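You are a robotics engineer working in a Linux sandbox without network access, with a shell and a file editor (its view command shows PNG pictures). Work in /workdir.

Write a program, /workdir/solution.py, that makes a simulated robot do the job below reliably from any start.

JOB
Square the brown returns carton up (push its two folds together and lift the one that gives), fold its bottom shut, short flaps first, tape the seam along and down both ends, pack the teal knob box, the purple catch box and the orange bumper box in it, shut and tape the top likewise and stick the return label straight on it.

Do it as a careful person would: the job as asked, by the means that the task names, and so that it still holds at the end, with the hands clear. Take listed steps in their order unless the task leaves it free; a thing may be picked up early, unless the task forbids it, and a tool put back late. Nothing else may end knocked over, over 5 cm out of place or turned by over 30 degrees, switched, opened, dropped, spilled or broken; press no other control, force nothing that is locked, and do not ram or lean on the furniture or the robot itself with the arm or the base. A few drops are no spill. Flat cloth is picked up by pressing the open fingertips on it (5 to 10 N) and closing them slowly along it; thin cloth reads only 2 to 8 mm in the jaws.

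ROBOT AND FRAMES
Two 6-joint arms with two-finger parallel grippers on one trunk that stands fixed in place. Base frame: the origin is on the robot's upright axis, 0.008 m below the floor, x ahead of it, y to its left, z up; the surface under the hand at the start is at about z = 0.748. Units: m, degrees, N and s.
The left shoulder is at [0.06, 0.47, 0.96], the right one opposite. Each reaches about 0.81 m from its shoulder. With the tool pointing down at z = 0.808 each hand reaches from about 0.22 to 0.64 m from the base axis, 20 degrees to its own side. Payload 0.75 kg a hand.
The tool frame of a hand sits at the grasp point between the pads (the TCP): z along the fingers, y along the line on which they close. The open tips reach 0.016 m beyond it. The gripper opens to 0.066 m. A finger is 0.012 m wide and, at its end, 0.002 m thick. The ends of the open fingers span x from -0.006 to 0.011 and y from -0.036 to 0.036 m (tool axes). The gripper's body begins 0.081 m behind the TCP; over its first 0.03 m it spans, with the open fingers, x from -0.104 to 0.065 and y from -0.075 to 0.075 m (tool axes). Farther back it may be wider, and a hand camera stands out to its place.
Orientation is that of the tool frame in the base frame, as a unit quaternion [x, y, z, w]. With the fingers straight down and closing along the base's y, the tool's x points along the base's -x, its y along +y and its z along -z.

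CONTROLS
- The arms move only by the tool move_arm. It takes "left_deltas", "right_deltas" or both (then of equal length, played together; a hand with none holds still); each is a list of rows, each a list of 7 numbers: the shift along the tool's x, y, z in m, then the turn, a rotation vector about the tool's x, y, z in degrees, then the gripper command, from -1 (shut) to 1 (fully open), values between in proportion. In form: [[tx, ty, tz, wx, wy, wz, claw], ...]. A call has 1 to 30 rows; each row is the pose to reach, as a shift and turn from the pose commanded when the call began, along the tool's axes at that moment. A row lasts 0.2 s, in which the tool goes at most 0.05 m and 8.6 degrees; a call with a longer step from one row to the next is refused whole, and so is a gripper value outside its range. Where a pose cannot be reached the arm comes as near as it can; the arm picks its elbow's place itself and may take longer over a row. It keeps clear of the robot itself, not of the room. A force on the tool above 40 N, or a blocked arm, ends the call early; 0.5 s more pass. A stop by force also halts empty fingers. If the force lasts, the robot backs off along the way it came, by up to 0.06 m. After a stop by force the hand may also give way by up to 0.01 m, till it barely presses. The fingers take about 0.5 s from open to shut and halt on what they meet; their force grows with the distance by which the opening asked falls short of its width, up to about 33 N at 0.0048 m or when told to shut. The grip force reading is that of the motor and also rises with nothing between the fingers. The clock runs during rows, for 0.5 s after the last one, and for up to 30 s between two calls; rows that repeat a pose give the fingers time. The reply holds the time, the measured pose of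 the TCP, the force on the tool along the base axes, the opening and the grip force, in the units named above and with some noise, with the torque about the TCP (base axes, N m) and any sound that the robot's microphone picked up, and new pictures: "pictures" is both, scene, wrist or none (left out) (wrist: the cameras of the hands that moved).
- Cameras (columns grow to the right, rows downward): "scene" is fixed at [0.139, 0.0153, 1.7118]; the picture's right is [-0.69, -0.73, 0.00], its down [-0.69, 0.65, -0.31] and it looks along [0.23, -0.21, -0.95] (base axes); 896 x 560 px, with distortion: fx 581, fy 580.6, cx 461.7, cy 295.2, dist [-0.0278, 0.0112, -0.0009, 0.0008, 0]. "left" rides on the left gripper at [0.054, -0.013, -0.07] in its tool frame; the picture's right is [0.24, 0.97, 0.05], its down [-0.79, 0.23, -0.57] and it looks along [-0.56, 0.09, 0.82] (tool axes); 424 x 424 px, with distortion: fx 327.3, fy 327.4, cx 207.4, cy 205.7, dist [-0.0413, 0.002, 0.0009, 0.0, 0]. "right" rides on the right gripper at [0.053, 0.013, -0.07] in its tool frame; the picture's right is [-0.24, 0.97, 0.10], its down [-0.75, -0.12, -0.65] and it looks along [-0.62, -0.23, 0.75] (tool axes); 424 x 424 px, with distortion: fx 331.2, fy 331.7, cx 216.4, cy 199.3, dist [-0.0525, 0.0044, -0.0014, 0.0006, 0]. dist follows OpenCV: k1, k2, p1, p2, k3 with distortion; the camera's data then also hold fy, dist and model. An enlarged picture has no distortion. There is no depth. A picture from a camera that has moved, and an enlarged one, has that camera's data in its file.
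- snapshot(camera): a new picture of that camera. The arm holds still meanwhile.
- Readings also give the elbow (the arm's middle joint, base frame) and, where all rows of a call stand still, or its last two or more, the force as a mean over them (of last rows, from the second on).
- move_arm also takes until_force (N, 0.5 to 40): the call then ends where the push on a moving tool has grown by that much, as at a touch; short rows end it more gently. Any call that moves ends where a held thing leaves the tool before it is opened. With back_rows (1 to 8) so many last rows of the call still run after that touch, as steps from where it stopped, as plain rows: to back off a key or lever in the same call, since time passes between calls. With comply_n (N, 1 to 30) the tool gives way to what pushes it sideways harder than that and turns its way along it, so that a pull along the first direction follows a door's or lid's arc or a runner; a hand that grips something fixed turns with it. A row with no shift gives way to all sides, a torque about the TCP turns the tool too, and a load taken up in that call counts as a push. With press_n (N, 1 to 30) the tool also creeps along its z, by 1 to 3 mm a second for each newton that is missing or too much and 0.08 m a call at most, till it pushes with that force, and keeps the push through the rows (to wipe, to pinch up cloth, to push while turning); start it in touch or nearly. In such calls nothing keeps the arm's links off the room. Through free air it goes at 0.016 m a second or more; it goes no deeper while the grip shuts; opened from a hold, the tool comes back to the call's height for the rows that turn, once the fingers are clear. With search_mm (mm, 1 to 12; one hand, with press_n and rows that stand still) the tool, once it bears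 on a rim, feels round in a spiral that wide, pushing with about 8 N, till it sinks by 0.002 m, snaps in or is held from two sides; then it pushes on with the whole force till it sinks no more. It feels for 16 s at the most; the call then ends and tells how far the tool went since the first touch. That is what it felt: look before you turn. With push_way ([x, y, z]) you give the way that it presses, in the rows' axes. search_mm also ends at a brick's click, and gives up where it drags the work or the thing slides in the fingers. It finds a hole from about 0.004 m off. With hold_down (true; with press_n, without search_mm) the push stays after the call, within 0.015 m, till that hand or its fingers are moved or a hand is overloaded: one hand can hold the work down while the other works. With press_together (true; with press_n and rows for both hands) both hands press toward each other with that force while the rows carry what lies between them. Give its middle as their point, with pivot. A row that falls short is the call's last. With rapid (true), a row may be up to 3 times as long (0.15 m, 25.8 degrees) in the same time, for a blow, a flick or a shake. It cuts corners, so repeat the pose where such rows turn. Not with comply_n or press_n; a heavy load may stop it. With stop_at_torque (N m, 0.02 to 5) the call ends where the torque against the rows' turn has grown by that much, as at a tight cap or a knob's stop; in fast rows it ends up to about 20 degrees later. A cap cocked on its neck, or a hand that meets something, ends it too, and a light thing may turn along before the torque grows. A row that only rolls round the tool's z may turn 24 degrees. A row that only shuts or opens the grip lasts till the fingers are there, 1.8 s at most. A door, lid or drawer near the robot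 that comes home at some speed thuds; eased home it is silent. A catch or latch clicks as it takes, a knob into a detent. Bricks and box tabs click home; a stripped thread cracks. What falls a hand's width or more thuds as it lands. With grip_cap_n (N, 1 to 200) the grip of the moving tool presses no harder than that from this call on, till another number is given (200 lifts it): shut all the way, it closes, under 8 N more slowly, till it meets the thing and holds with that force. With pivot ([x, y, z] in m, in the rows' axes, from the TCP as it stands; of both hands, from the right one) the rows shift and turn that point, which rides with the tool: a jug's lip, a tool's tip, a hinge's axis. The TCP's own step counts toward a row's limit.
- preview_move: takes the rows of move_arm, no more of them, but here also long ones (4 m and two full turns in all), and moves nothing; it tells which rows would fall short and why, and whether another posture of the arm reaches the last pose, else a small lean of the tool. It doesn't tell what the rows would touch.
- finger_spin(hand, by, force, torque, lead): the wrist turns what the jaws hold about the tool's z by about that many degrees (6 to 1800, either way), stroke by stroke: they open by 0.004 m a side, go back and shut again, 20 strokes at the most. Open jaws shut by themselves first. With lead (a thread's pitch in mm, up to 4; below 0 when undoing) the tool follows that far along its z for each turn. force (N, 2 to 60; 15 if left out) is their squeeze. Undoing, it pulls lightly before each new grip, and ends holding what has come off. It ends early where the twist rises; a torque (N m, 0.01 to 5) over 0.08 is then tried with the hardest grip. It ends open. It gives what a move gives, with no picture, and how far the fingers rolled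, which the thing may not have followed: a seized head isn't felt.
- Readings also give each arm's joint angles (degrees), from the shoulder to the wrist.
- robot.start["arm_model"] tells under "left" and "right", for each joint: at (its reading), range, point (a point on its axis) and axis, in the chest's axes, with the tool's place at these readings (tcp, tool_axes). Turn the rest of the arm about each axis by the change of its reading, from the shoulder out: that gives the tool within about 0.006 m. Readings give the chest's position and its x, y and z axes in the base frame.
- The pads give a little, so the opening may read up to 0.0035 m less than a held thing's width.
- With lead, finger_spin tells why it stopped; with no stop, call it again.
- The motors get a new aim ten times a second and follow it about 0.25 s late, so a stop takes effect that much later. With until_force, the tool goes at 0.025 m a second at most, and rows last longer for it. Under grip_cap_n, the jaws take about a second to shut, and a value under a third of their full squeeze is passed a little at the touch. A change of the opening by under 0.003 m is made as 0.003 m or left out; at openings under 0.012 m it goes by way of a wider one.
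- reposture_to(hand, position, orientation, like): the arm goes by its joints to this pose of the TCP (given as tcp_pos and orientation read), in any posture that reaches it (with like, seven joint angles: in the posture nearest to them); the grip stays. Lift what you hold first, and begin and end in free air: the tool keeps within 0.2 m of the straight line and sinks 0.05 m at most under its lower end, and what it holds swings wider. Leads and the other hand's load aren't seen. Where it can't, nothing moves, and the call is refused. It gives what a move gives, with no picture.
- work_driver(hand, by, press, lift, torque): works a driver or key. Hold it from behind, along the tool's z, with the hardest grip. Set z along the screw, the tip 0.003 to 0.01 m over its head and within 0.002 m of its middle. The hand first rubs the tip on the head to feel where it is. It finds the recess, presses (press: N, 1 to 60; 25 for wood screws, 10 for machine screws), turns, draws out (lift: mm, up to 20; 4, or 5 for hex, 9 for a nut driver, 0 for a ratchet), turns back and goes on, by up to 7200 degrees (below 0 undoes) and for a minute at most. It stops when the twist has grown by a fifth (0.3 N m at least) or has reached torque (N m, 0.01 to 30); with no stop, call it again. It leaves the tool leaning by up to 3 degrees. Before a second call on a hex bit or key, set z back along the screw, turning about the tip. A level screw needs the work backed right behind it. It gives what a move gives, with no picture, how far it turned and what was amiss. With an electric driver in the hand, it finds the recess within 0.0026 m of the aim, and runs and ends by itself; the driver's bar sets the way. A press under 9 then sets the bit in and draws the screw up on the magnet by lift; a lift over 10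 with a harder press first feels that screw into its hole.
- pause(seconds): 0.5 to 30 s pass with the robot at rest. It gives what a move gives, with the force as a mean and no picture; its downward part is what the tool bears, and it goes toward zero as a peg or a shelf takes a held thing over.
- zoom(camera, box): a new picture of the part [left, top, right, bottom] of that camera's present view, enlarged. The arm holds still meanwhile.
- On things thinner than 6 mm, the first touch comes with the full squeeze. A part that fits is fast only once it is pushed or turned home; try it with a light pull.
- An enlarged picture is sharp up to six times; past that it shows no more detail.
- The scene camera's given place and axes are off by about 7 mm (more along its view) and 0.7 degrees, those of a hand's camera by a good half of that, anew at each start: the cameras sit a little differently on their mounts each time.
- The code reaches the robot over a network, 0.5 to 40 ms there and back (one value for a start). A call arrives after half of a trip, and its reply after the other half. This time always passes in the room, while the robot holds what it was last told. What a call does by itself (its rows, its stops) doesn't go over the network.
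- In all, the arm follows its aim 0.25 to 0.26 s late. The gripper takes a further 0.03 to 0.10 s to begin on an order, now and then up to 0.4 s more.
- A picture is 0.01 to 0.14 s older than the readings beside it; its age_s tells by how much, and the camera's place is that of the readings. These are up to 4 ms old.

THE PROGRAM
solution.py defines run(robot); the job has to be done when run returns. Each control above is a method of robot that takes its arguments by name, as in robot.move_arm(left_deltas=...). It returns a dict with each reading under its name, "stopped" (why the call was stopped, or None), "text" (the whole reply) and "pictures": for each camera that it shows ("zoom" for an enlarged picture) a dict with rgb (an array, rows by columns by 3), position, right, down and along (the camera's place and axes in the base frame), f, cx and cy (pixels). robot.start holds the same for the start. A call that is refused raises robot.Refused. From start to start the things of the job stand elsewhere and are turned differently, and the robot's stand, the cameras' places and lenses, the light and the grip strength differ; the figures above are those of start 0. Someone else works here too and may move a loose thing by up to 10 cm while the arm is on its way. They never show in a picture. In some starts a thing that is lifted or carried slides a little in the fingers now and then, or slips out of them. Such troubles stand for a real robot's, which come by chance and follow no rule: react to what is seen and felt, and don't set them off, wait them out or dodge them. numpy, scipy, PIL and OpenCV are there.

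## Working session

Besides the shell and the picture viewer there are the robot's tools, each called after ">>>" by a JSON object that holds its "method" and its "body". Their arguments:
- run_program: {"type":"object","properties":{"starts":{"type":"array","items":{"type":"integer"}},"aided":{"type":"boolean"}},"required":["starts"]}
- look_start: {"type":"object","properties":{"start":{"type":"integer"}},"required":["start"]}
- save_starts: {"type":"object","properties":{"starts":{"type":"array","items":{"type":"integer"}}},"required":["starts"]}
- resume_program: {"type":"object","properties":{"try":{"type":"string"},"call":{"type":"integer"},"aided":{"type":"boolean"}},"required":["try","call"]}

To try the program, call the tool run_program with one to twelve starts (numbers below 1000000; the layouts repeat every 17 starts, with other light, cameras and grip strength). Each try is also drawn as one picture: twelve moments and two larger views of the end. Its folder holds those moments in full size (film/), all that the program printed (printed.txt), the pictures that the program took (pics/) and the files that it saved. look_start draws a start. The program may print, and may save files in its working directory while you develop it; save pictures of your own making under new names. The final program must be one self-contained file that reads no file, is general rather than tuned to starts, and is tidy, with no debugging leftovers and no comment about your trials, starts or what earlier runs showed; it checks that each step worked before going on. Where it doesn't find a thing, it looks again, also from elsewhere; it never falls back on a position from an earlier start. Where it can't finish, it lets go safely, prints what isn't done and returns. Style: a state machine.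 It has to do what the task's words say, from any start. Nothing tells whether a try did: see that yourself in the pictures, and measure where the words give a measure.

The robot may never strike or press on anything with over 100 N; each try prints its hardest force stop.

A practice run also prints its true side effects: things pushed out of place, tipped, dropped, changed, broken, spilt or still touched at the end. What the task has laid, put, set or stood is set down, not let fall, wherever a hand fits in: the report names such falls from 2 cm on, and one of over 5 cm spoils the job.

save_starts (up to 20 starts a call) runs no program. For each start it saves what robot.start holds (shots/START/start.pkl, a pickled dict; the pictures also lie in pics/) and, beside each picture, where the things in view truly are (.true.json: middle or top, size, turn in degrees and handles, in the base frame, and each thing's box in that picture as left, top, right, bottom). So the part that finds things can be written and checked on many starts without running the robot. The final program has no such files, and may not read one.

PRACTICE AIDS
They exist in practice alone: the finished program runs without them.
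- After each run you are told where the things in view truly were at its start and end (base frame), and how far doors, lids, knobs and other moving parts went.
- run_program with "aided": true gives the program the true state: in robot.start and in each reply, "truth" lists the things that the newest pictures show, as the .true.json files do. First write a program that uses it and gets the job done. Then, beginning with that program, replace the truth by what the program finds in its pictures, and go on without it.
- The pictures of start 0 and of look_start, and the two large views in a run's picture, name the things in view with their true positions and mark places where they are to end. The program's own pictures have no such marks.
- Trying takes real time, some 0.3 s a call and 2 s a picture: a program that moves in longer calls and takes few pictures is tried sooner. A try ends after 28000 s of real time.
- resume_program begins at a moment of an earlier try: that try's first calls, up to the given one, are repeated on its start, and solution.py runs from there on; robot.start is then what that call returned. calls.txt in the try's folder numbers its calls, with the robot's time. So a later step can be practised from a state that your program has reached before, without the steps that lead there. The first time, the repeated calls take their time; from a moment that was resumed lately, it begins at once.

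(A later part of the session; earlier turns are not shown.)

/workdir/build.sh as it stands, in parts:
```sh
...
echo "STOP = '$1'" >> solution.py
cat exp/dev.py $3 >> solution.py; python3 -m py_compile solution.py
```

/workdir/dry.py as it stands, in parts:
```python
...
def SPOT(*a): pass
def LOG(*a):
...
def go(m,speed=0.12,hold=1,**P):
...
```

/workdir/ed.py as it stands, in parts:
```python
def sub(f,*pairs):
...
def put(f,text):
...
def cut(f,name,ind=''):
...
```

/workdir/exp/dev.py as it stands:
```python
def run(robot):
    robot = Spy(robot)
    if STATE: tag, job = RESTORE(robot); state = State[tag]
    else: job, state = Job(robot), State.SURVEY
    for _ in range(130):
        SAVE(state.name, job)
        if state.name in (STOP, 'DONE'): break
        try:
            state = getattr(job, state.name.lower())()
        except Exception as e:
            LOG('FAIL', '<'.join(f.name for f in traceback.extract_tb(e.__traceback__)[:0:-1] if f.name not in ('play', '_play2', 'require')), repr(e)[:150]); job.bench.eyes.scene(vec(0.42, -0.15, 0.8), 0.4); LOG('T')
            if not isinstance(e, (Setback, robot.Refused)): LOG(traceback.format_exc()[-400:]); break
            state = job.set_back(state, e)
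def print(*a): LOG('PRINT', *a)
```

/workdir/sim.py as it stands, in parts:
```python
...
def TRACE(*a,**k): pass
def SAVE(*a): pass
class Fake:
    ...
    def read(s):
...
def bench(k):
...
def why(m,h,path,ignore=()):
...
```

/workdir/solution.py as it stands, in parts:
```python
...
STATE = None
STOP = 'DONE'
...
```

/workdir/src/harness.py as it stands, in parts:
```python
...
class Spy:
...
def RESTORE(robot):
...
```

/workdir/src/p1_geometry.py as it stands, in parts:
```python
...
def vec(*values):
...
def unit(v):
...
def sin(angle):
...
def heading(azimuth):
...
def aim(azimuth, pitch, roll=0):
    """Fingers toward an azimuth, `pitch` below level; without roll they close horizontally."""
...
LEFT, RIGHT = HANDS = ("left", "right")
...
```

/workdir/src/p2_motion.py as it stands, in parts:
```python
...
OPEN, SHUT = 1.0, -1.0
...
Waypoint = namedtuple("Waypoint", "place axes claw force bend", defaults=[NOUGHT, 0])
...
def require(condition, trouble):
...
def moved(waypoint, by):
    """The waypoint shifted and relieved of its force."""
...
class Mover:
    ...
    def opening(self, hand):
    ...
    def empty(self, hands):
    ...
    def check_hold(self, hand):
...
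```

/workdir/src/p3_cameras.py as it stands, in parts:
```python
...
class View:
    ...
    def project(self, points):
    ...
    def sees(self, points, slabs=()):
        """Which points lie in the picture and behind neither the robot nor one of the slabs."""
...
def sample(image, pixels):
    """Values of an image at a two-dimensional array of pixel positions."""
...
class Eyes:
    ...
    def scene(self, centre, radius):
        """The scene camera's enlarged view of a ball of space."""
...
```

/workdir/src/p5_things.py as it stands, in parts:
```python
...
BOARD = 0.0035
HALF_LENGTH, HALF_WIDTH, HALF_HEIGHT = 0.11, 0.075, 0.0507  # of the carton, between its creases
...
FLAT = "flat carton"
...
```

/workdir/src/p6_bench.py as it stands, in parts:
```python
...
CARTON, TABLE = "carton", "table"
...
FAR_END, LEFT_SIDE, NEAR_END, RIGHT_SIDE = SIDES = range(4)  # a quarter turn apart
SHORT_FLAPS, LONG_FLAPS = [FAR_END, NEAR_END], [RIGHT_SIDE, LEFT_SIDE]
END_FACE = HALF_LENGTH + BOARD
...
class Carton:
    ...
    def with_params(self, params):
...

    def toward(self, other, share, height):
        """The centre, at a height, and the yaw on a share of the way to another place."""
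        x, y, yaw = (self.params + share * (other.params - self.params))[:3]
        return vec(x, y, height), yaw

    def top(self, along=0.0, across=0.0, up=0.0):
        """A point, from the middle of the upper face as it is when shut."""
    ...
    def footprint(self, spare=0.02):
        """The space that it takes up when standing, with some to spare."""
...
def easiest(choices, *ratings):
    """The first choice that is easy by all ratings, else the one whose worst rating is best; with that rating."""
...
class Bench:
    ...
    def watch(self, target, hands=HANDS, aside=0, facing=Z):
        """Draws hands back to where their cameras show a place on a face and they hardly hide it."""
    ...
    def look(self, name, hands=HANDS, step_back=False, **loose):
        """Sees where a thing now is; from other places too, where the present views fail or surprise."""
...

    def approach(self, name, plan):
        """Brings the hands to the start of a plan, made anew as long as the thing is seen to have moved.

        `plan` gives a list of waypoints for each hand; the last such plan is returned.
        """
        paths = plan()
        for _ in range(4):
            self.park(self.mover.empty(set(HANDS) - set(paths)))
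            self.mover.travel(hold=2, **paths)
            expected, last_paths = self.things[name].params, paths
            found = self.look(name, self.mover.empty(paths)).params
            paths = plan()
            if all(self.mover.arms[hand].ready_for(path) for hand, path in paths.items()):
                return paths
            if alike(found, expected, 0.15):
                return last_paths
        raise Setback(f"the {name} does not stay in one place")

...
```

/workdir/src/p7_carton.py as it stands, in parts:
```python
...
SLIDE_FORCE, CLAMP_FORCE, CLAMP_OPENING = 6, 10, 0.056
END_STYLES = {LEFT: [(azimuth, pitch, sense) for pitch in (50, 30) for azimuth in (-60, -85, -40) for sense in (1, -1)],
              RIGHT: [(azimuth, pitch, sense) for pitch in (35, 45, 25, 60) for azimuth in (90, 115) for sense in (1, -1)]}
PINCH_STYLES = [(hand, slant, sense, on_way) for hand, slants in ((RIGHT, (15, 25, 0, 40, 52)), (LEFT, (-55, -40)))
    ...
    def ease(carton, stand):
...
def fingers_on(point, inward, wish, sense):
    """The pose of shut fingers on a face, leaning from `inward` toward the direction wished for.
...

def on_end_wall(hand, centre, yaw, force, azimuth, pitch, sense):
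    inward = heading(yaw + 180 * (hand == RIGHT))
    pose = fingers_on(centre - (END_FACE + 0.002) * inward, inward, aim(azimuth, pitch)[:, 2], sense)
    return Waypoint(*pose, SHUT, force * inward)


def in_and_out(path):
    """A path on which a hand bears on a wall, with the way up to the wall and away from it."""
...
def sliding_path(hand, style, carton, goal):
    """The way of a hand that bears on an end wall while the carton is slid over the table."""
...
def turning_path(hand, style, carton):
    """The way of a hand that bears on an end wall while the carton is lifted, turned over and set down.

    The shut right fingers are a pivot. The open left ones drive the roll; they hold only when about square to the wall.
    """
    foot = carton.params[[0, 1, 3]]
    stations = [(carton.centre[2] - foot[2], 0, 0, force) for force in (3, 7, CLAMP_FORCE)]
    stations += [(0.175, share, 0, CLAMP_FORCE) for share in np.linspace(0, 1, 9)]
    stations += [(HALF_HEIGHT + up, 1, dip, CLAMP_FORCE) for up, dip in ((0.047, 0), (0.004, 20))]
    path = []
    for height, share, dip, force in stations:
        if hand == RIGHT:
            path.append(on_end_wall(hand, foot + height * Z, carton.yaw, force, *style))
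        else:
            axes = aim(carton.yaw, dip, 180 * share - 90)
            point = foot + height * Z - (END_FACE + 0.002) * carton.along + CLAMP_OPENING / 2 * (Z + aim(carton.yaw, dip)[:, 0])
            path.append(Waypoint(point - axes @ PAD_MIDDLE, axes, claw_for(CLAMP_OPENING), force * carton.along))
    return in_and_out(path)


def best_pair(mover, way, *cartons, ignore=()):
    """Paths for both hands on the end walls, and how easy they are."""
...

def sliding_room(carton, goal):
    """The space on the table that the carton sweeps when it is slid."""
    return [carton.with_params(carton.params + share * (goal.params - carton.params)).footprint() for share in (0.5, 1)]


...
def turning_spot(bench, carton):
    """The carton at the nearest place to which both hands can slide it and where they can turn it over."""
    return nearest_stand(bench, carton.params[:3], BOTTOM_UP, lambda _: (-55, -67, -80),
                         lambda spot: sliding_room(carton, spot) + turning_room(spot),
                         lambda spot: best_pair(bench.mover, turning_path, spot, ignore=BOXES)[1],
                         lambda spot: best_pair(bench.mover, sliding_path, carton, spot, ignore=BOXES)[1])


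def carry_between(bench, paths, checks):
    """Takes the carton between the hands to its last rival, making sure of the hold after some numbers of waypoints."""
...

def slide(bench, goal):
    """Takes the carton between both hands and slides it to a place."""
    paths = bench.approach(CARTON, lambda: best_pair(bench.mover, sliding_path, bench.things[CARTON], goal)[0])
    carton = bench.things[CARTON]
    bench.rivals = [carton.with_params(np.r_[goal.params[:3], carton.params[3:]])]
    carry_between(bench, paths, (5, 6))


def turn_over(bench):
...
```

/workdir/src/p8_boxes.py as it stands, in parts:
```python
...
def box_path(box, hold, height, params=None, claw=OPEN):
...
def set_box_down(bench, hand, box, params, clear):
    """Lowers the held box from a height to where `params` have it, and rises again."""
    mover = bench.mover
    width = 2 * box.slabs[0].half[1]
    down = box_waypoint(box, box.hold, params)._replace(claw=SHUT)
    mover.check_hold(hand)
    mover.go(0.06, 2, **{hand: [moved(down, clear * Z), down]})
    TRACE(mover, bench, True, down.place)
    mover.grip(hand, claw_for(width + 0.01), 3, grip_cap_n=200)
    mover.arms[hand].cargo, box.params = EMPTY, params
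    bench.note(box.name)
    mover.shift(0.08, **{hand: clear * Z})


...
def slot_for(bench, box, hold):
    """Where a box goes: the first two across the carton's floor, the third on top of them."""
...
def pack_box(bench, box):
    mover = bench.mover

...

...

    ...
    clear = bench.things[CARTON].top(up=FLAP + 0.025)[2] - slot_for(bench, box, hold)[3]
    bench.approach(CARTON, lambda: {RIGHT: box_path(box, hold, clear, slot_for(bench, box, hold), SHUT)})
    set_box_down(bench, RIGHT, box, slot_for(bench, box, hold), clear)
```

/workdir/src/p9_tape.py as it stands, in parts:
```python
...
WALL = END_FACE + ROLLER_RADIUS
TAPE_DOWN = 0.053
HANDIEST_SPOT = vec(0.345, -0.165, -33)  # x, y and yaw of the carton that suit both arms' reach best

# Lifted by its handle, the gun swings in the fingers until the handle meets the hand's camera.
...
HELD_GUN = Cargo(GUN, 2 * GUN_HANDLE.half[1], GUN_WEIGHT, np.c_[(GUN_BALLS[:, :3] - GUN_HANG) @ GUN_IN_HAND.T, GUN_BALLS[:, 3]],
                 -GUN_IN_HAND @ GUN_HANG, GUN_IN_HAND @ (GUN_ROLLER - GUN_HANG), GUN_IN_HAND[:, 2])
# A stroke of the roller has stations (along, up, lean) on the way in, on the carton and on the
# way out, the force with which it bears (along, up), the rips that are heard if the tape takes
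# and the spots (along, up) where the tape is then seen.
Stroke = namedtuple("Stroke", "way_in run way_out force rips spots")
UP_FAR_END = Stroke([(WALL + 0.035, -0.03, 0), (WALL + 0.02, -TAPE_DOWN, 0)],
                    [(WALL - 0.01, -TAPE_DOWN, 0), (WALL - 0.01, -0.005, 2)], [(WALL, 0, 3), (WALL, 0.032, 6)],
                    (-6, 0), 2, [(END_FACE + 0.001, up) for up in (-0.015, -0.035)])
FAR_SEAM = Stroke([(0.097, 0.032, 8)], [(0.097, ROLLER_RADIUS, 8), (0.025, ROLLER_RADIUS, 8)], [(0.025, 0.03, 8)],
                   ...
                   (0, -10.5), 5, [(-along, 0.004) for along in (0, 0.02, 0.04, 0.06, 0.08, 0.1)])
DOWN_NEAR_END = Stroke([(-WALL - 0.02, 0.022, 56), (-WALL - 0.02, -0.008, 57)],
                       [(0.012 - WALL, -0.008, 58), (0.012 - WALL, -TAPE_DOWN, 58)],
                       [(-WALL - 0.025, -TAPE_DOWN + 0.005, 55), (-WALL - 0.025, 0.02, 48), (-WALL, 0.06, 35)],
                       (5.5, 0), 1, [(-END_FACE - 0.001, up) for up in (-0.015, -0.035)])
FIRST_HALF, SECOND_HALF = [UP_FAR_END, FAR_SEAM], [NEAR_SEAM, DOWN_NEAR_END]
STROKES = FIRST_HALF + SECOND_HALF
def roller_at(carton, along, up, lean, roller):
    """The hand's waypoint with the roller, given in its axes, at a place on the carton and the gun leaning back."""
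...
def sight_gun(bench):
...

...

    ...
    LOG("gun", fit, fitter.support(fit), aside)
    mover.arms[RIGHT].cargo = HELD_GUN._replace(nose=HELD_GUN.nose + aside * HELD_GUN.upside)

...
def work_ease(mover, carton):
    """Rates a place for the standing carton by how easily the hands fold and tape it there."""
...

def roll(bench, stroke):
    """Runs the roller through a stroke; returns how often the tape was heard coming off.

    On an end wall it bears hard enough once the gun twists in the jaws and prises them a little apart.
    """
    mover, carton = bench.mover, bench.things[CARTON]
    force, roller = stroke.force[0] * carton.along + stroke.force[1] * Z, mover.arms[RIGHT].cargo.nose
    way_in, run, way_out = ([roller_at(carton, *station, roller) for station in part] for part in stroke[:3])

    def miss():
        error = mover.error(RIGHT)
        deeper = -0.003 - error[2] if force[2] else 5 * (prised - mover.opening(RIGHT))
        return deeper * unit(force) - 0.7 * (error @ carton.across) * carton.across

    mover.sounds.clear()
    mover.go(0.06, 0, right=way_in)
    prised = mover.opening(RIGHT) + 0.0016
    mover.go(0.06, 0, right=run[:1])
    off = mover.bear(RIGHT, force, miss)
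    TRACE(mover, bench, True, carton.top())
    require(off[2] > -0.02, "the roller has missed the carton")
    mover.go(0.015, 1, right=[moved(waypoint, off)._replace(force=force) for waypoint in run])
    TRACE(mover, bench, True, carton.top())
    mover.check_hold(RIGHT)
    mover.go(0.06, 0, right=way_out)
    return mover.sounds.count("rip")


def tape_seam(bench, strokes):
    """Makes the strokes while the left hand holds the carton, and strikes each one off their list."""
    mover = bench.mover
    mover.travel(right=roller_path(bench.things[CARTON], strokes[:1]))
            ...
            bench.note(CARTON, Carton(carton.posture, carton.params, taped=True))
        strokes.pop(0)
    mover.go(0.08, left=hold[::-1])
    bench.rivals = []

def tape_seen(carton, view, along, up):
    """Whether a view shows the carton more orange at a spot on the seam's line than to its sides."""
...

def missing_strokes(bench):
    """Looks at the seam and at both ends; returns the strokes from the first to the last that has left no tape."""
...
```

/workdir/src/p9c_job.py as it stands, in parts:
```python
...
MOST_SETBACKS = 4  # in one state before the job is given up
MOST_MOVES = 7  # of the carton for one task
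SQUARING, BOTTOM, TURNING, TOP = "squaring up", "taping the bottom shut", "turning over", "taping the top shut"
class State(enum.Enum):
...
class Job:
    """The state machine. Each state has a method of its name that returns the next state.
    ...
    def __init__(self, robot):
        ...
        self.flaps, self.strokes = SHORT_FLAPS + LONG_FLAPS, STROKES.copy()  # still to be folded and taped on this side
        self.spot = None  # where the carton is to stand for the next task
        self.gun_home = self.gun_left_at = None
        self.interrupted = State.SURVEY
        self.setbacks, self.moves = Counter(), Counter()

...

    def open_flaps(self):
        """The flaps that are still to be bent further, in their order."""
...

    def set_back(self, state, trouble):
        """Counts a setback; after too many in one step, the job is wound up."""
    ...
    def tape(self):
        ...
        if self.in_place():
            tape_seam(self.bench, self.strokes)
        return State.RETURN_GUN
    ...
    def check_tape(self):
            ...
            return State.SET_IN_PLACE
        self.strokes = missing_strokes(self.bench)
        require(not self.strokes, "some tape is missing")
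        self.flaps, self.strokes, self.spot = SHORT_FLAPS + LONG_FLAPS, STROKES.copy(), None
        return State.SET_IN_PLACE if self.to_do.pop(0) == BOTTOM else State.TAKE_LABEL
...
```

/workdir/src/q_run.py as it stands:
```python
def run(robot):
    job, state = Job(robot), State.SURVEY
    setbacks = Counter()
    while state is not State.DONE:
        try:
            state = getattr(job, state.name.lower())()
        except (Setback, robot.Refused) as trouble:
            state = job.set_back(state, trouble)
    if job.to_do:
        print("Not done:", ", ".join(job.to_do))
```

```bash
cd /workdir; W=200 ./F 3 526 541; python3 - <<'E'
import json
for l in open('/workdir/runs/086_start3/kp.txt'):
    h,qc,qr,f,mo,n=json.loads(l)
    if 527<=n<=539: print(n,h,[round(x) for x in qr],f)
for l in open('/workdir/runs/086_start3/readings.txt'):
    r=json.loads(l)
    if 533<=r[0]<=536: print(r)
E
grep -n "^ *535" runs/086_start3/calls.txt | cut -c1-300
```

```text
529 find orange bumper box (.334 .108 230 .739 .962) .716 | [.332 .109 .756] -130
534 carton (.343 -.177 -33 .739 88 1.068 1.507 7 -.557) .253 | BB=90 FB=90 LB=90 LW=89 RB=90 [.401 -.104 .794] y-35
535 FAIL go<set_box_down<pack_box<pack ('the move was stopped: stopped in row 16 (right hand): the force on the tool passed its limit at 42 N (the readings are from after the stop); 
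536 T | BB=90 BT=14 FB=90 LB=90 LW=89 RB=90 [.401 -.104 .794] y-35
536 == RECOVER

527 right [66, 51, 57, -8, 48, 17] [-4.0, -7.3, 3.3]
530 right [67, 57, 57, -9, 42, 18] [-1.9, -3.8, 4.2]
531 right [67, 57, 57, -9, 42, 18] [-1.5, -1.7, 2.4]
532 right [67, 53, 56, -8, 48, 17] [0.8, 0.9, -5.8]
533 right [44, 5, 104, 8, 46, -18] [8.1, 7.8, -0.2]
538 left [1, -36, 125, -3, 83, -2] [-1.5, 0.2, -5.7]
539 left [1, -36, 124, -3, 83, -2] [-0.9, 0.0, -5.4]
[533, [0.2625, 0.4645, 1.0408], [5.3, 0.1, 3.6], 0.0534, [0.3717, -0.1429, 0.976], [8.1, 7.8, -0.2], 0.0426]
[535, [0.2627, 0.4639, 1.041], [-0.8, 0.4, -0.9], 0.0534, [0.3732, -0.1378, 0.8821], [-1.2, -2.0, 8.5], 0.0426]
535:535 1081.4 s move_arm
```

```bash
cd /workdir; grep -A1 "^\[535" runs/086_start3/log.txt | cut -c1-500; W=200 ./F 3 500 528; W=200 ./F 3 540 565;  ./P 086_start3 3 420 534 536
```

```text
[535 1081]   !! {'stopped': 'stopped in row 16 (right hand): the force on the tool passed its limit at 42 N (the readings are from after the stop); the commanded pose is now the measured one', 'stopped in row 16 (right hand)': 'the force on the tool passed its limit at 42 N (the readings are from after the stop); the commanded pose is now the measured one'}
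[535 1081] FAIL go<set_box_down<pack_box<pack Setback('the move was stopped: stopped in row 16 (right hand): the force on the tool passed its limit at 42 N (the readings are from after the stop); 
[536 1081] T | BB=90 BT=14 FB=90 LB=90 LW=89 RB=90 [0.401, -0.104, 0.794] y-35.0 t90
502 find purple catch box (.377 .077 60 .739 .962) .656 | [.375 .078 .758] 61
507 carton (.357 -.167 -36 .739 89 1.068 1.242 2 .128) .225 | BB=90 FB=90 LB=90 LW=89 RB=90 [.402 -.105 .794] y-35
509 T [0,0,-1] [5,3,7] | BB=90 FB=90 LB=90 LW=89 RB=90 [.402 -.104 .794] y-35
511 == PACK
511 shift orange bumper box (-.030 -.105 60 0 0) .694 ['left']
516 find orange bumper box (.366 .209 170 .739 .962) .691 | [.362 .21 .756] 170
522 T [-2,4,-1] [-1,1,-2] | FB=90 LB=90 LW=89 [.401 -.104 .794] y-35

544 T [-1,0,0] [-1,1,1] | FB=90 LB=90 LW=89 [.401 -.104 .794] y-35
550 carton (.360 -.170 -36 .739 91 -.514 -.789 -.977 3) .29 | BB=90 BT=2 [.401 -.104 .794] y-35
550 == SET_IN_PLACE
550 == PACK
554 find orange bumper box (.333 .108 230 .739 .962) .71 | [.331 .109 .756] -129
559 carton (.358 -.168 -36 .739 90 -.514 -1.104 1.606 2) .253 | BB=90 BT=2 FB=90 LB=90 LW=89 [.401 -.104 .794] y-35
561 T [-2,0,0] [-1,0,-1] | BB=90 BT=2 FB=90 LB=90 LW=89 RB=90 [.401 -.104 .794] y-35
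563 == FOLD_SHORT
```

View /workdir/v/a.jpg

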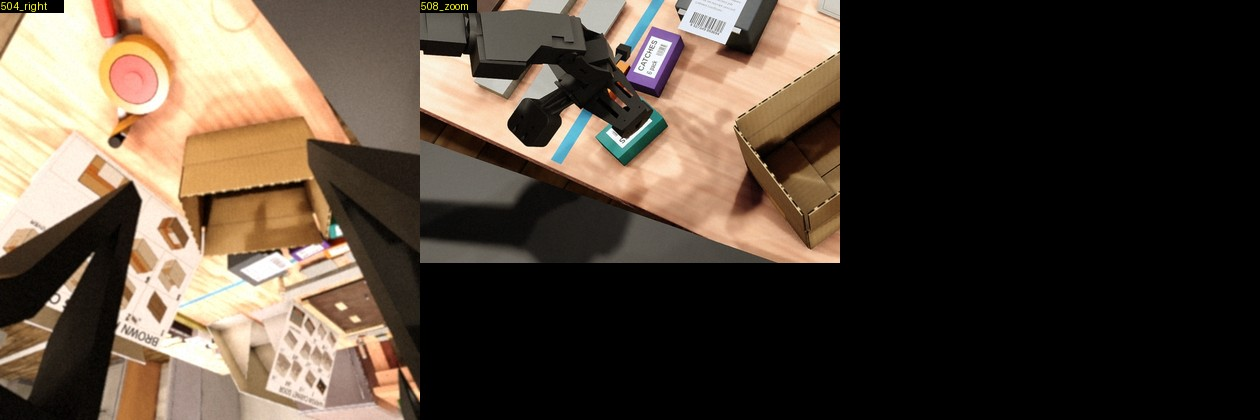

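```bash
cd /workdir; grep -n "\.bear(" src/*.py | head; python3 ed.py sees; cat > _e.py <<'E'
from ed import *
cut('p2','bear',4)
sub('p9','''# way out, the force with which it bears (along, up), the rips that are heard if the tape takes
# and the spots (along, up) where the tape is then seen.
Stroke = namedtuple("Stroke", "way_in run way_out force rips spots")''','''# way out, the force with which it bears (along, up), the rips that are heard if the tape takes
# and the spots (along, up) where the tape is then seen. On an end wall the roller bears hard
# enough once the gun twists in the jaws and prises them so far apart.
Stroke = namedtuple("Stroke", "way_in run way_out force rips spots prise", defaults=[0])''',
'(WALL - 0.01, -0.005, 2)]','(WALL - 0.01, -0.007, 2)]',
'''(-6, 0), 2, [(END_FACE + 0.001, up) for up in (-0.015, -0.035)])''','''(-6, 0), 2, [(END_FACE + 0.001, up) for up in (-0.015, -0.035)], 0.0016)''',
'''[(-WALL - 0.02, 0.022, 56), (-WALL - 0.02, -0.008, 57)],
                       [(0.012 - WALL, -0.008, 58), (0.012 - WALL, -TAPE_DOWN, 58)],''','''[(-WALL - 0.02, 0.022, 56), (-WALL - 0.02, -0.013, 57)],
                       [(0.002 - WALL, -0.013, 58), (0.002 - WALL, -TAPE_DOWN - 0.005, 58)],''',
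'''(5.5, 0), 1, [(-END_FACE - 0.001, up) for up in (-0.015, -0.035)])''','''(3, 0), 2, [(-END_FACE - 0.001, up) for up in (-0.015, -0.035)], 0.001)''',
'''HELD_GUN._replace(nose=HELD_GUN.nose + aside * HELD_GUN.upside)''','''HELD_GUN._replace(nose=HELD_GUN.nose + aside * HELD_GUN.upside,
                                                width=min(mover.opening(RIGHT), HELD_GUN.width))''',
'TAPE_DOWN = 0.053\n','TAPE_DOWN = 0.053\nTWIST_SAG = 9  # how much farther a level gun\'s roller sinks than its twist prises the jaws\n',
'def tape_seam(bench, strokes):\n    """Makes the strokes while the left hand holds the carton, and strikes each one off their list."""',
'def tape_seam(bench, strokes, heard):\n    """Makes the strokes while the left hand holds the carton.\n\n    Each is struck off their list, and added to `heard` if the tape was heard to take.\n    """',
'        strokes.pop(0)\n','        heard += [strokes.pop(0)] * (rips >= stroke.rips)\n')
put('p9','''def roll(bench, stroke):
    """Feels for the carton with the roller and runs it through a stroke; returns how often the tape was heard coming off."""
    mover, carton, gun = bench.mover, bench.things[CARTON], bench.mover.arms[RIGHT].cargo
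    force = stroke.force[0] * carton.along + stroke.force[1] * Z
    way_in, run, way_out = ([roller_at(carton, *station, gun.nose) for station in part] for part in stroke[:3])
    mover.sounds.clear()
    mover.go(0.06, right=way_in)
    off = -mover.error(RIGHT) * Z * bool(stroke.prise)
    mover.go(0.06, 0, right=[moved(run[0], off)])
    for _ in range(8):
        mover.go(0.04, right=[moved(run[0], off)._replace(force=force)])
        error, prised = mover.error(RIGHT), mover.opening(RIGHT) - gun.width
        _, aside, above = (error + off) @ carton.axes
        if stroke.prise:
            above -= TWIST_SAG * prised * sin(stroke.run[0][2])
            miss = 5 * (stroke.prise - prised) * unit(force) - 0.7 * above * Z
        else:
            miss = (error[2] + 0.003) * Z
        LOG("  bear", vec(aside, above, prised * 10))
        require(abs(above) < 0.021, "the roller has missed its place on the carton")
        miss -= 0.6 * aside * carton.across
        off += miss
        if np.linalg.norm(miss) < 0.003:
            break
    TRACE(mover, bench, True, carton.top())
    mover.go(0.015, right=[moved(waypoint, off)._replace(force=force) for waypoint in run])
    TRACE(mover, bench, True, carton.top())
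    mover.check_hold(RIGHT)
    mover.go(0.06, 0, right=way_out)
    return mover.sounds.count("rip")
''')
cut('p9','tape_seen'); cut('p9','missing_strokes')
open('src/p9_tape.py','a').write('''

def looks_bare(carton, views, along, up):
    """Whether all views of a spot on the seam's line show it in the colour that the board has to its sides."""
    spot = carton.top(along, 0, up)
    points = spot + np.multiply.outer([(-0.013, -0.006, 0.006, 0.013), (-0.055, -0.043, 0.043, 0.055)], carton.across)
    contrasts = []
    for view in views:
        seen = view.sees(points)
        if seen.any(1).all() and unit(view.place - spot) @ (Z if up > 0 else np.sign(along) * carton.along) > 0.3:
            tone = np.log(sample(view.rgb, view.project(points)) + 10.0)
            tape, board = (np.median(tints[shown]) for tints, shown in zip(tone[..., 0] - tone[..., 2], seen))
            contrasts.append(abs(tape - board))
    SPOT(round(max(contrasts, default=-1), 2))
    return max(contrasts, default=1) < 0.22


def missing_strokes(bench, heard):
    """Looks at the seam and at both ends; returns the strokes from the first to the last that has left no tape.

    Glare can hide tape, so a stroke that has twice been heard to take counts as done.
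    """
    views = []
    for aside in (0, -20, 20):
        carton = bench.things[CARTON]
        for hand, end, swing in ((RIGHT, 1, -55), (LEFT, -1, 15)):
            bench.watch(carton.top(end * END_FACE), [hand], swing + aside, end * carton.along)
        carton = bench.look(CARTON)
        views += bench.views
        bare = [index for index, stroke in enumerate(STROKES) for spot in stroke.spots
                if heard.count(stroke) < 2 and looks_bare(carton, views, *spot)]
        LOG("bare", bare, SPOT())
        if not bare:
            return []
    return STROKES[bare[0]:bare[-1] + 1]
''')
# sliding by either pair of walls
put('p7','''def on_end_wall(hand, centre, yaw, force, azimuth, pitch, sense):
    XX
''')
sub('p7','''def on_end_wall(hand, centre, yaw, force, azimuth, pitch, sense):
    XX
''','''def on_wall(side, centre, yaw, force, azimuth, pitch, sense):
    inward = -heading(yaw + 90 * side)
    depth = END_FACE if side in SHORT_FLAPS else HALF_WIDTH + BOARD
    return Waypoint(*fingers_on(centre - (depth + 0.002) * inward, inward, aim(azimuth, pitch)[:, 2], sense), SHUT, force * inward)
''','on_end_wall(hand, foot + height','on_wall(FAR_END, foot + height',
'''lambda spot: best_pair(bench.mover, sliding_path, carton, spot, ignore=BOXES)[1])''','''lambda spot: best_slide(bench.mover, carton, spot, BOXES)[1])''',
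'''lambda: best_pair(bench.mover, sliding_path, bench.things[CARTON], goal)[0])''','''lambda: best_slide(bench.mover, bench.things[CARTON], goal)[0])''',
'def sliding_room(','''def best_slide(mover, carton, goal, ignore=()):
    """Paths for both hands on the end walls or, failing that, on the long ones; and how easy they are."""
    return easiest((best_pair(mover, sliding_path, carton, goal, dict(zip(HANDS, walls)), ignore=ignore)
                    for walls in ((NEAR_END, FAR_END), (LEFT_SIDE, RIGHT_SIDE))), lambda pair: pair[1] + 0.3)[0]


def sliding_room(''','END_STYLES = {LEFT: [(azimuth, pitch, sense) for pitch in (50, 30) for azimuth in (-60, -85, -40) for sense in (1, -1)],\n ','WALL_STYLES = {LEFT: [(azimuth, pitch, sense) for pitch in (50, 30) for azimuth in (-60, -85, -40) for sense in (1, -1)],\n  ')
put('p7','''def sliding_path(hand, style, carton, goal, walls):
    """The way of a hand that bears on its wall while the carton is slid over the table."""
    return in_and_out([on_wall(walls[hand], *carton.toward(goal, share, carton.centre[2]), SLIDE_FORCE, *style)
                       for share in (0, 0.5, 1)])
''')
put('p7','''def best_pair(mover, way, *details, ignore=()):
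    """Paths of a kind for both hands on opposite walls, and how easy they are."""
    paths, eases = {}, {}
    for hand in HANDS:
        styles = WALL_STYLES[hand][:1] if hand == LEFT and way is turning_path else WALL_STYLES[hand]
        paths[hand], eases[hand] = easiest((way(hand, style, *details) for style in styles),
                                           lambda path: mover.ease(hand, path, (FLAT, CARTON, *ignore)))
    return paths, min(eases.values())
''')
sub('p8','''    bench.approach(CARTON, lambda: {RIGHT: box_path(box, hold, clear, slot_for(bench, box, hold), SHUT)})
    set_box_down(bench, RIGHT, box, slot_for(bench, box, hold), clear)''','''    bench.look(CARTON, [LEFT], step_back=True)
    above = bench.approach(CARTON, lambda: {RIGHT: box_path(box, hold, clear, slot_for(bench, box, hold), SHUT)}, [LEFT])[RIGHT][0]
    mover.go(0.06, 2, right=[above, moved(above, -0.045 * Z)])
    require(mover.error(RIGHT)[2] < 0.012, f"the {box.name} does not go into the carton")
    set_box_down(bench, RIGHT, box, slot_for(bench, box, hold), clear)''',
'''[moved(down, clear * Z), down]})''','''[down]})''','"""Lowers the held box from a height to where `params` have it, and rises again."""','"""Lowers the held box to where `params` have it, and rises clear of it."""')
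sub('p6','''    def approach(self, name, plan):''','''    def approach(self, name, plan, watching=()):''',
'''the last such plan is returned.
''','''the last such plan is returned.
        A hand that has no part in it is parked, unless it is watching.
''','set(HANDS) - set(paths)','set(HANDS) - {*paths, *watching}','self.look(name, self.mover.empty(paths))','self.look(name, self.mover.empty([*paths, *watching]))')
cut('p9c','open_flaps',4)
sub('p9c','tape_seam(self.bench, self.strokes)','tape_seam(self.bench, self.strokes, self.heard)','missing_strokes(self.bench)','missing_strokes(self.bench, self.heard)',
'self.flaps, self.strokes, self.spot = SHORT_FLAPS + LONG_FLAPS, STROKES.copy(), None','self.flaps, self.strokes, self.heard, self.spot = SHORT_FLAPS + LONG_FLAPS, STROKES.copy(), [], None',
'        self.spot = None  # where','        self.heard = []  # the strokes on this side in which the tape was heard to take\n        self.spot = None  # where',
'self.setbacks, self.moves = Counter(), Counter()','self.visits, self.setbacks, self.moves = Counter(), Counter(), Counter()',
'MOST_MOVES = 7','MOST_VISITS = 25  # to one state for one task\nMOST_MOVES = 7',
'    def set_back(self','''    def advance(self, state):
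        """Carries out a state and returns the next one."""
        visit = state, len(self.to_do)
        self.visits[visit] += state not in (State.RECOVER, State.WITHDRAW)
        try:
            require(self.visits[visit] <= MOST_VISITS, "the work does not get on")
            return getattr(self, state.name.lower())()
        except Exception as trouble:  # whatever it is, the hands are to let go safely
            return self.set_back(state, trouble)

    def set_back(self''')
open('src/q_run.py','w').write('''def run(robot):
    job, state = Job(robot), State.SURVEY
    while state is not State.DONE:
        state = job.advance(state)
    if job.to_do:
        print("Not done:", ", ".join(job.to_do))
''')
open('exp/dev.py','w').write('''_sb = Job.set_back
def _sb2(job, state, e):
    LOG('FAIL', '<'.join(f.name for f in traceback.extract_tb(e.__traceback__)[:0:-1] if f.name not in ('play', '_play2', 'require')), repr(e)[:150]); job.bench.eyes.scene(vec(0.42, -0.15, 0.8), 0.4); LOG('T')
    if not isinstance(e, (Setback, job.mover.robot.Refused)): LOG(traceback.format_exc()[-400:]); return State.DONE
    return _sb(job, state, e)
Job.set_back = _sb2
def run(robot):
    robot = Spy(robot)
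    if STATE: tag, job = RESTORE(robot); state = State[tag]
    else: job, state = Job(robot), State.SURVEY
    for _ in range(170):
        SAVE(state.name, job)
        if state.name in (STOP, 'DONE'): break
        state = job.advance(state)
    LOG('TODO', job.to_do)
def print(*a): LOG('PRINT', *a)
''')
E
./B DONE; cat dry.sh; cat dry.py | head -70
```

```text
src/p9_tape.py:151:    off = mover.bear(RIGHT, force, miss)
    def sees(self, points, slabs=()):
        """Which points lie in the picture and behind neither the robot nor one of the slabs."""
        pixels = self.project(points)
        seen = ((pixels > 3) & (pixels < vec(*self.rgb.shape[1::-1]) - 4)).all(-1)
        seen &= ~behind_balls(self.place, points, self.balls[0], 1.15 * self.balls[1])
        return seen & ~behind_slabs(self.place, points, [SHOULDER_PLATE, *slabs])

!! cut 0 bear
!! cut 0 open_flaps
built
#!/bin/bash
cd /workdir; export OMP_NUM_THREADS=1 OPENBLAS_NUM_THREADS=1; L=${1:-LAYS}
python3 dry.py "$L[0::2]" > /tmp/o0 2>&1 & python3 dry.py "$L[1::2]" > /tmp/o1 2>&1; wait; cat /tmp/o0 /tmp/o1 | cut -c1-260
# dry.py k0 step [STOP]: kinematic dry run of the whole job
exec(open('/workdir/sim.py').read())
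import traceback
S={}; W={}; IM=[]
def SPOT(*a): pass
def LOG(*a):
    if a[0]=='spot' and S.get(c:=sys._getframe(2).f_code.co_name)!=str(a): S[c]=str(a); print('    spot',sys._getframe(2).f_code.co_name[:4],a[1][:3],round(a[2],1))
    elif a[0]=='shift': print('    shift',a[1][:4],a[2][:3],round(a[3],1),a[4][0])
    elif a[0] in ('reach','pinch'): print('   ',*a)
    elif a[0]=='drag' and a[1].any(): print('   ',*a)
def sighted_grip(b,g): return g
_go=Mover.go
def go(m,speed=0.12,hold=1,**P):
    for h,p in P.items():
        ig=(FLAT,TABLE,CARTON,'unknown')+{'TAKE_GUN':(GUN,),'RETURN_GUN':(GUN,),'TAKE_LABEL':(LABEL,),'PACK':BOXES,'MAKE_ROOM':BOXES,'SET_IN_PLACE':BOXES}.get(state.name,())
        e=m.ease(h,p,ig)
        if e<W.get(h,(0.25,))[0]: W[h]=(e,why(m,h,p,ig))
    _go(m,speed,hold,**P)
Mover.go=go
for k in (eval(sys.argv[1]) if len(sys.argv)>1 else LAYS):
    b=bench(k); job=Job.__new__(Job); job.__init__(Fake()); job.mover,job.bench=b.mover,b; r=b.mover.robot; state=State.MAKE_ROOM; print('LAYOUT',k); W.clear(); t0=time.time(); n=0; IM=[plot(b,title=f'{k}')]
    try:
        while state!=State.DONE:
            t=time.time(); new=getattr(job,state.name.lower())()
            r.warn+=[w[1] for w in W.values()]; W.clear()
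            if r.warn or time.time()-t>15: print('   ',state.name,r.warn,round(time.time()-t)); r.warn=[]
            if state.name in('MAKE_ROOM','SET_IN_PLACE') and (not IM or (plot(b)[30:]!=IM[-1][30:]).mean()>0.01): IM.append(plot(b,title=f'{k} {state.name} {job.to_do[0]}'))
            state=new; n+=1; assert n<80
    except Exception as e: print('    FAIL',state.name,r.warn,' < '.join(f.name+':'+str(f.lineno) for f in traceback.extract_tb(e.__traceback__)[:0:-1]),repr(e))
    IM.append(plot(b,title=f'{k} {state.name}'))
    IM=IM[:9]; IM+=[IM[0]*0+255]*(-len(IM)%3); cv2.imwrite(f'v/lay{k}.png',np.vstack([np.hstack([i[:,60:520] for i in IM[j:j+3]]) for j in range(0,len(IM),3)]))
    print('    robot s',round(r.t),'cpu',round(time.time()-t0))
```

```bash
cd /workdir; grep -n "def cut" -A6 ed.py | cut -c1-200; cat > _e.py <<'E'
from ed import *
cut('p2','bear','    '); cut('p9c','open_flaps','    ')
E
./B DONE; ls runs/086_start10/state_* | tail -3; cat > /tmp/s.py <<'E'
exec(open('/workdir/sim.py').read())
job=state('runs/086_start10/state_406.pkl'); m=job.mover; c=job.carton; print(c.params[:3],job.spot.params[:3])
for p in [c.params[:3],(0.44,-0.1,-33),(0.43,-0.25,-33),(0.35,-0.27,-33),(0.35,-0.06,-33),(0.45,-0.16,0),(0.45,-0.16,-50),(0.5,-0.1,-70)]:
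    k=c.with_params(np.r_[p,c.params[3:]]); o=[]
    for walls in ((NEAR_END, FAR_END), (LEFT_SIDE, RIGHT_SIDE)):
        P,e=best_pair(m,sliding_path,k,job.spot,dict(zip(HANDS,walls)),ignore=BOXES); o.append([round(m.ease(h,P[h],(FLAT,CARTON,*BOXES)),1) for h in HANDS])
    print(p,np.array(o).ravel(),round(work_ease(m,k),1))
E
python3 /tmp/s.py
```

```text
17:def cut(f,name,ind=''):
18-    import glob,re
19-    f=glob.glob(f'/workdir/src/{f}_*.py')[0]; s=open(f).read()
20-    s,n=re.subn(rf'^{ind}(def|class) {name}\b.*\n(?:(?:\n*{ind} +.*\n))*\n*','',s,flags=re.M)
21-    if n!=1: print('!! cut',n,name)
22-    open(f,'w').write(s)
23-if __name__=='__main__':
built
runs/086_start10/state_451.pkl
runs/086_start10/state_457.pkl
runs/086_start10/state_459.pkl
[  0.468  -0.165 -25.127] [  0.435  -0.185 -42.765]
[  0.468  -0.165 -25.127] [ 0.8 -3.9 -0.8  1. ] -1.5
(0.44, -0.1, -33) [ 0.6  0.  -0.8  1. ] -3.8
(0.43, -0.25, -33) [ 0.6  0.6 -1.2  1. ] -4.0
(0.35, -0.27, -33) [ 0.6  1.  -0.8  1. ] -4.0
(0.35, -0.06, -33) [ 0.7  1.  -0.8  1. ] -0.6
(0.45, -0.16, 0) [ 0.7 -3.9 -0.8  1. ] -15.7
(0.45, -0.16, -50) [ 0.7  1.  -4.   1. ] -0.3
(0.5, -0.1, -70) [ 0.7  1.  -4.   1. ] -4.0
```

```bash
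cd /workdir; cat > /tmp/s.py <<'E'
exec(open('/workdir/sim.py').read())
job=state('runs/086_start10/state_406.pkl'); m=job.mover; c=job.carton
W=dict(zip(HANDS,(LEFT_SIDE,RIGHT_SIDE)))
for az in (-40,-85,-130):
  for pi in (30,50,75):
    print(az,pi,[ (round(float(m.ease(LEFT,p:=sliding_path(LEFT,(az,pi,s),c,job.spot,W),(FLAT,CARTON,*BOXES))),1),why(m,LEFT,p,(FLAT,CARTON,*BOXES))) for s in (1,-1)])
E
python3 /tmp/s.py | cut -c1-200
```

```text
-40 30 [(-0.8, 'l: q3 38 q3=38@8 table 54@5b17'), (-1.1, 'l: q3 35 q3=35@8 shoul 75@5b29')]
-40 50 [(-4.0, 'l: q3 11 q3=11@5 shoul 67@5b29'), (-4.0, 'l: q3 11 q3=11@5 shoul 67@5b29')]
-40 75 [(-4.0, 'l: q3 11 q3=11@0 shoul 69@5b29'), (-4.0, 'l: q3 11 q3=11@0 shoul 69@5b29')]
-85 30 [(-2.5, 'l: q3 23 q3=23@8 shoul 73@5b29'), (-4.0, 'l: q3 11 q3=11@8 shoul 70@8b29')]
-85 50 [(-4.0, 'l: q3 11 q3=11@4 shoul 68@5b29'), (-4.0, 'l: q3 11 q3=11@0 shoul 68@5b29')]
-85 75 [(-4.0, 'l: q3 11 q3=11@0 shoul 69@5b29'), (-4.0, 'l: q3 11 q3=11@0 shoul 69@5b29')]
-130 30 [(-4.0, 'l: q3 11 q3=11@0 shoul 68@2b29'), (-4.0, 'l: q3 11 q3=11@0 shoul 68@2b29')]
-130 50 [(-4.0, 'l: q3 11 q3=11@0 shoul 69@2b29'), (-4.0, 'l: q3 11 q3=11@0 shoul 69@2b29')]
-130 75 [(-4.0, 'l: q3 11 q3=11@0 shoul 69@5b29'), (-4.0, 'l: q3 11 q3=11@0 shoul 69@5b29')]
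```

```bash
cd /workdir; cat > _e.py <<'E'
from ed import *
sub('p6','''    def toward(self, other, share, height):
        """The centre, at a height, and the yaw on a share of the way to another place."""
        x, y, yaw = (self.params + share * (other.params - self.params))[:3]
''','''    def part_way(self, other, share):
        """The carton as it is, on a share of the way to another's place."""
        return self.with_params(np.r_[(self.params + share * (other.params - self.params))[:3], self.params[3:]])

    def toward(self, other, share, height):
        """The centre, at a height, and the yaw on a share of the way to another's place."""
        x, y, yaw = self.part_way(other, share).params[:3]
''')
sub('p7','carton.with_params(carton.params + share * (goal.params - carton.params)).footprint()','carton.part_way(goal, share).footprint()','for pitch in (50, 30) for azimuth in (-60','for pitch in (50, 30, 15) for azimuth in (-60')
put('p7','''def slide(bench, goal):
    """Takes the carton between both hands and slides it to a place, or as far toward it as they reach."""
    stage, _ = easiest((bench.things[CARTON].part_way(goal, share) for share in (1, 0.7, 0.4)),
                       lambda stage: best_slide(bench.mover, bench.things[CARTON], stage)[1] + 0.55)
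    paths = bench.approach(CARTON, lambda: best_slide(bench.mover, bench.things[CARTON], stage)[0])
    bench.rivals = [stage]
    carry_between(bench, paths, (5, 6))
''')
E
./B DONE; cat > /tmp/s.py <<'E'
exec(open('/workdir/sim.py').read())
job=state('runs/086_start10/state_406.pkl'); m=job.mover; c=job.carton
for p in [c.params[:3],(0.44,-0.1,-33),(0.45,-0.16,0),(0.5,-0.2,-33)]:
    k=c.with_params(np.r_[p,c.params[3:]])
    print(p,[round(float(best_slide(m,k,k.part_way(job.spot,s),BOXES)[1]),1) for s in (1,.7,.4)],[round(float(best_slide(m,k.part_way(job.spot,s),job.spot,BOXES)[1]),1) for s in (.7,.4)])
E
python3 /tmp/s.py; grep -n "missing_strokes\|tape_seen\|sight_gun\|def roll" sim.py | cut -c1-160; ./dry.sh '[3,8]'
```

```text
built
[  0.468  -0.165 -25.127] [0.0, 0.8, 0.8] [0.8, 0.0]
(0.44, -0.1, -33) [0.0, 0.6, 1.0] [0.7, 0.7]
(0.45, -0.16, 0) [0.0, 0.7, 0.9] [0.0, 0.0]
(0.5, -0.2, -33) [-1.3, -1.3, -1.3] [0.8, -0.5]
62:def tape_seen(*a): return True
65:def sight_gun(b): pass
LAYOUT 3
    drag [-0.019  0.023]
    shift purp [  0.015   0.045 -60.   ] 0.6 left
    spot work [  0.345  -0.165 -33.   ] 0.6
    pinch 0.7254440095089004
    reach right [ 60.023 -17.447 121.611  -5.57   24.979 186.956] 15 16
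    FAIL TAPE [] go:242 < go:18 < roll:146 < tape_seam:188 < tape:172 Setback("a move is beyond the right arm's reach")
    robot s 348 cpu 5
LAYOUT 8
    drag [-0.032  0.038]
    shift teal [ -0.015   0.045 -60.   ] 0.7 left
    shift purp [-0.     0.015 30.   ] 0.7 left
    spot work [  0.345  -0.165 -33.   ] 0.6
    pinch 0.6605547738176677
    reach right [ 60.023 -17.899 120.049  -5.183  26.985 186.525] 15 16
    FAIL TAPE [] go:242 < go:18 < roll:146 < tape_seam:188 < tape:172 Setback("a move is beyond the right arm's reach")
    robot s 367 cpu 5
```

```bash
cd /workdir; sed -i 's/^def tape_seen(\*a): return True/def looks_bare(*a): return False/' sim.py; cat > _e.py <<'E'
from ed import *
sub('p9','if np.linalg.norm(miss) < 0.003:','if np.linalg.norm(miss) < 0.003 or off @ unit(force) > 0.027:')
E
./B DONE;  ./dry.sh '[3,8]'
```

```text
built
LAYOUT 3
    drag [-0.019  0.023]
    shift purp [  0.015   0.045 -60.   ] 0.6 left
    spot work [  0.345  -0.165 -33.   ] 0.6
    pinch 0.7254440095089004
    FAIL TAPE [] require:22 < roll:155 < tape_seam:188 < tape:172 Setback('the roller has missed its place on the carton')
    robot s 425 cpu 6
LAYOUT 8
    drag [-0.032  0.038]
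    shift teal [ -0.015   0.045 -60.   ] 0.7 left
    shift purp [-0.     0.015 30.   ] 0.7 left
    spot work [  0.345  -0.165 -33.   ] 0.6
    pinch 0.6605547738176677
    FAIL TAPE [] require:22 < roll:155 < tape_seam:188 < tape:172 Setback('the roller has missed its place on the carton')
    robot s 445 cpu 6
```

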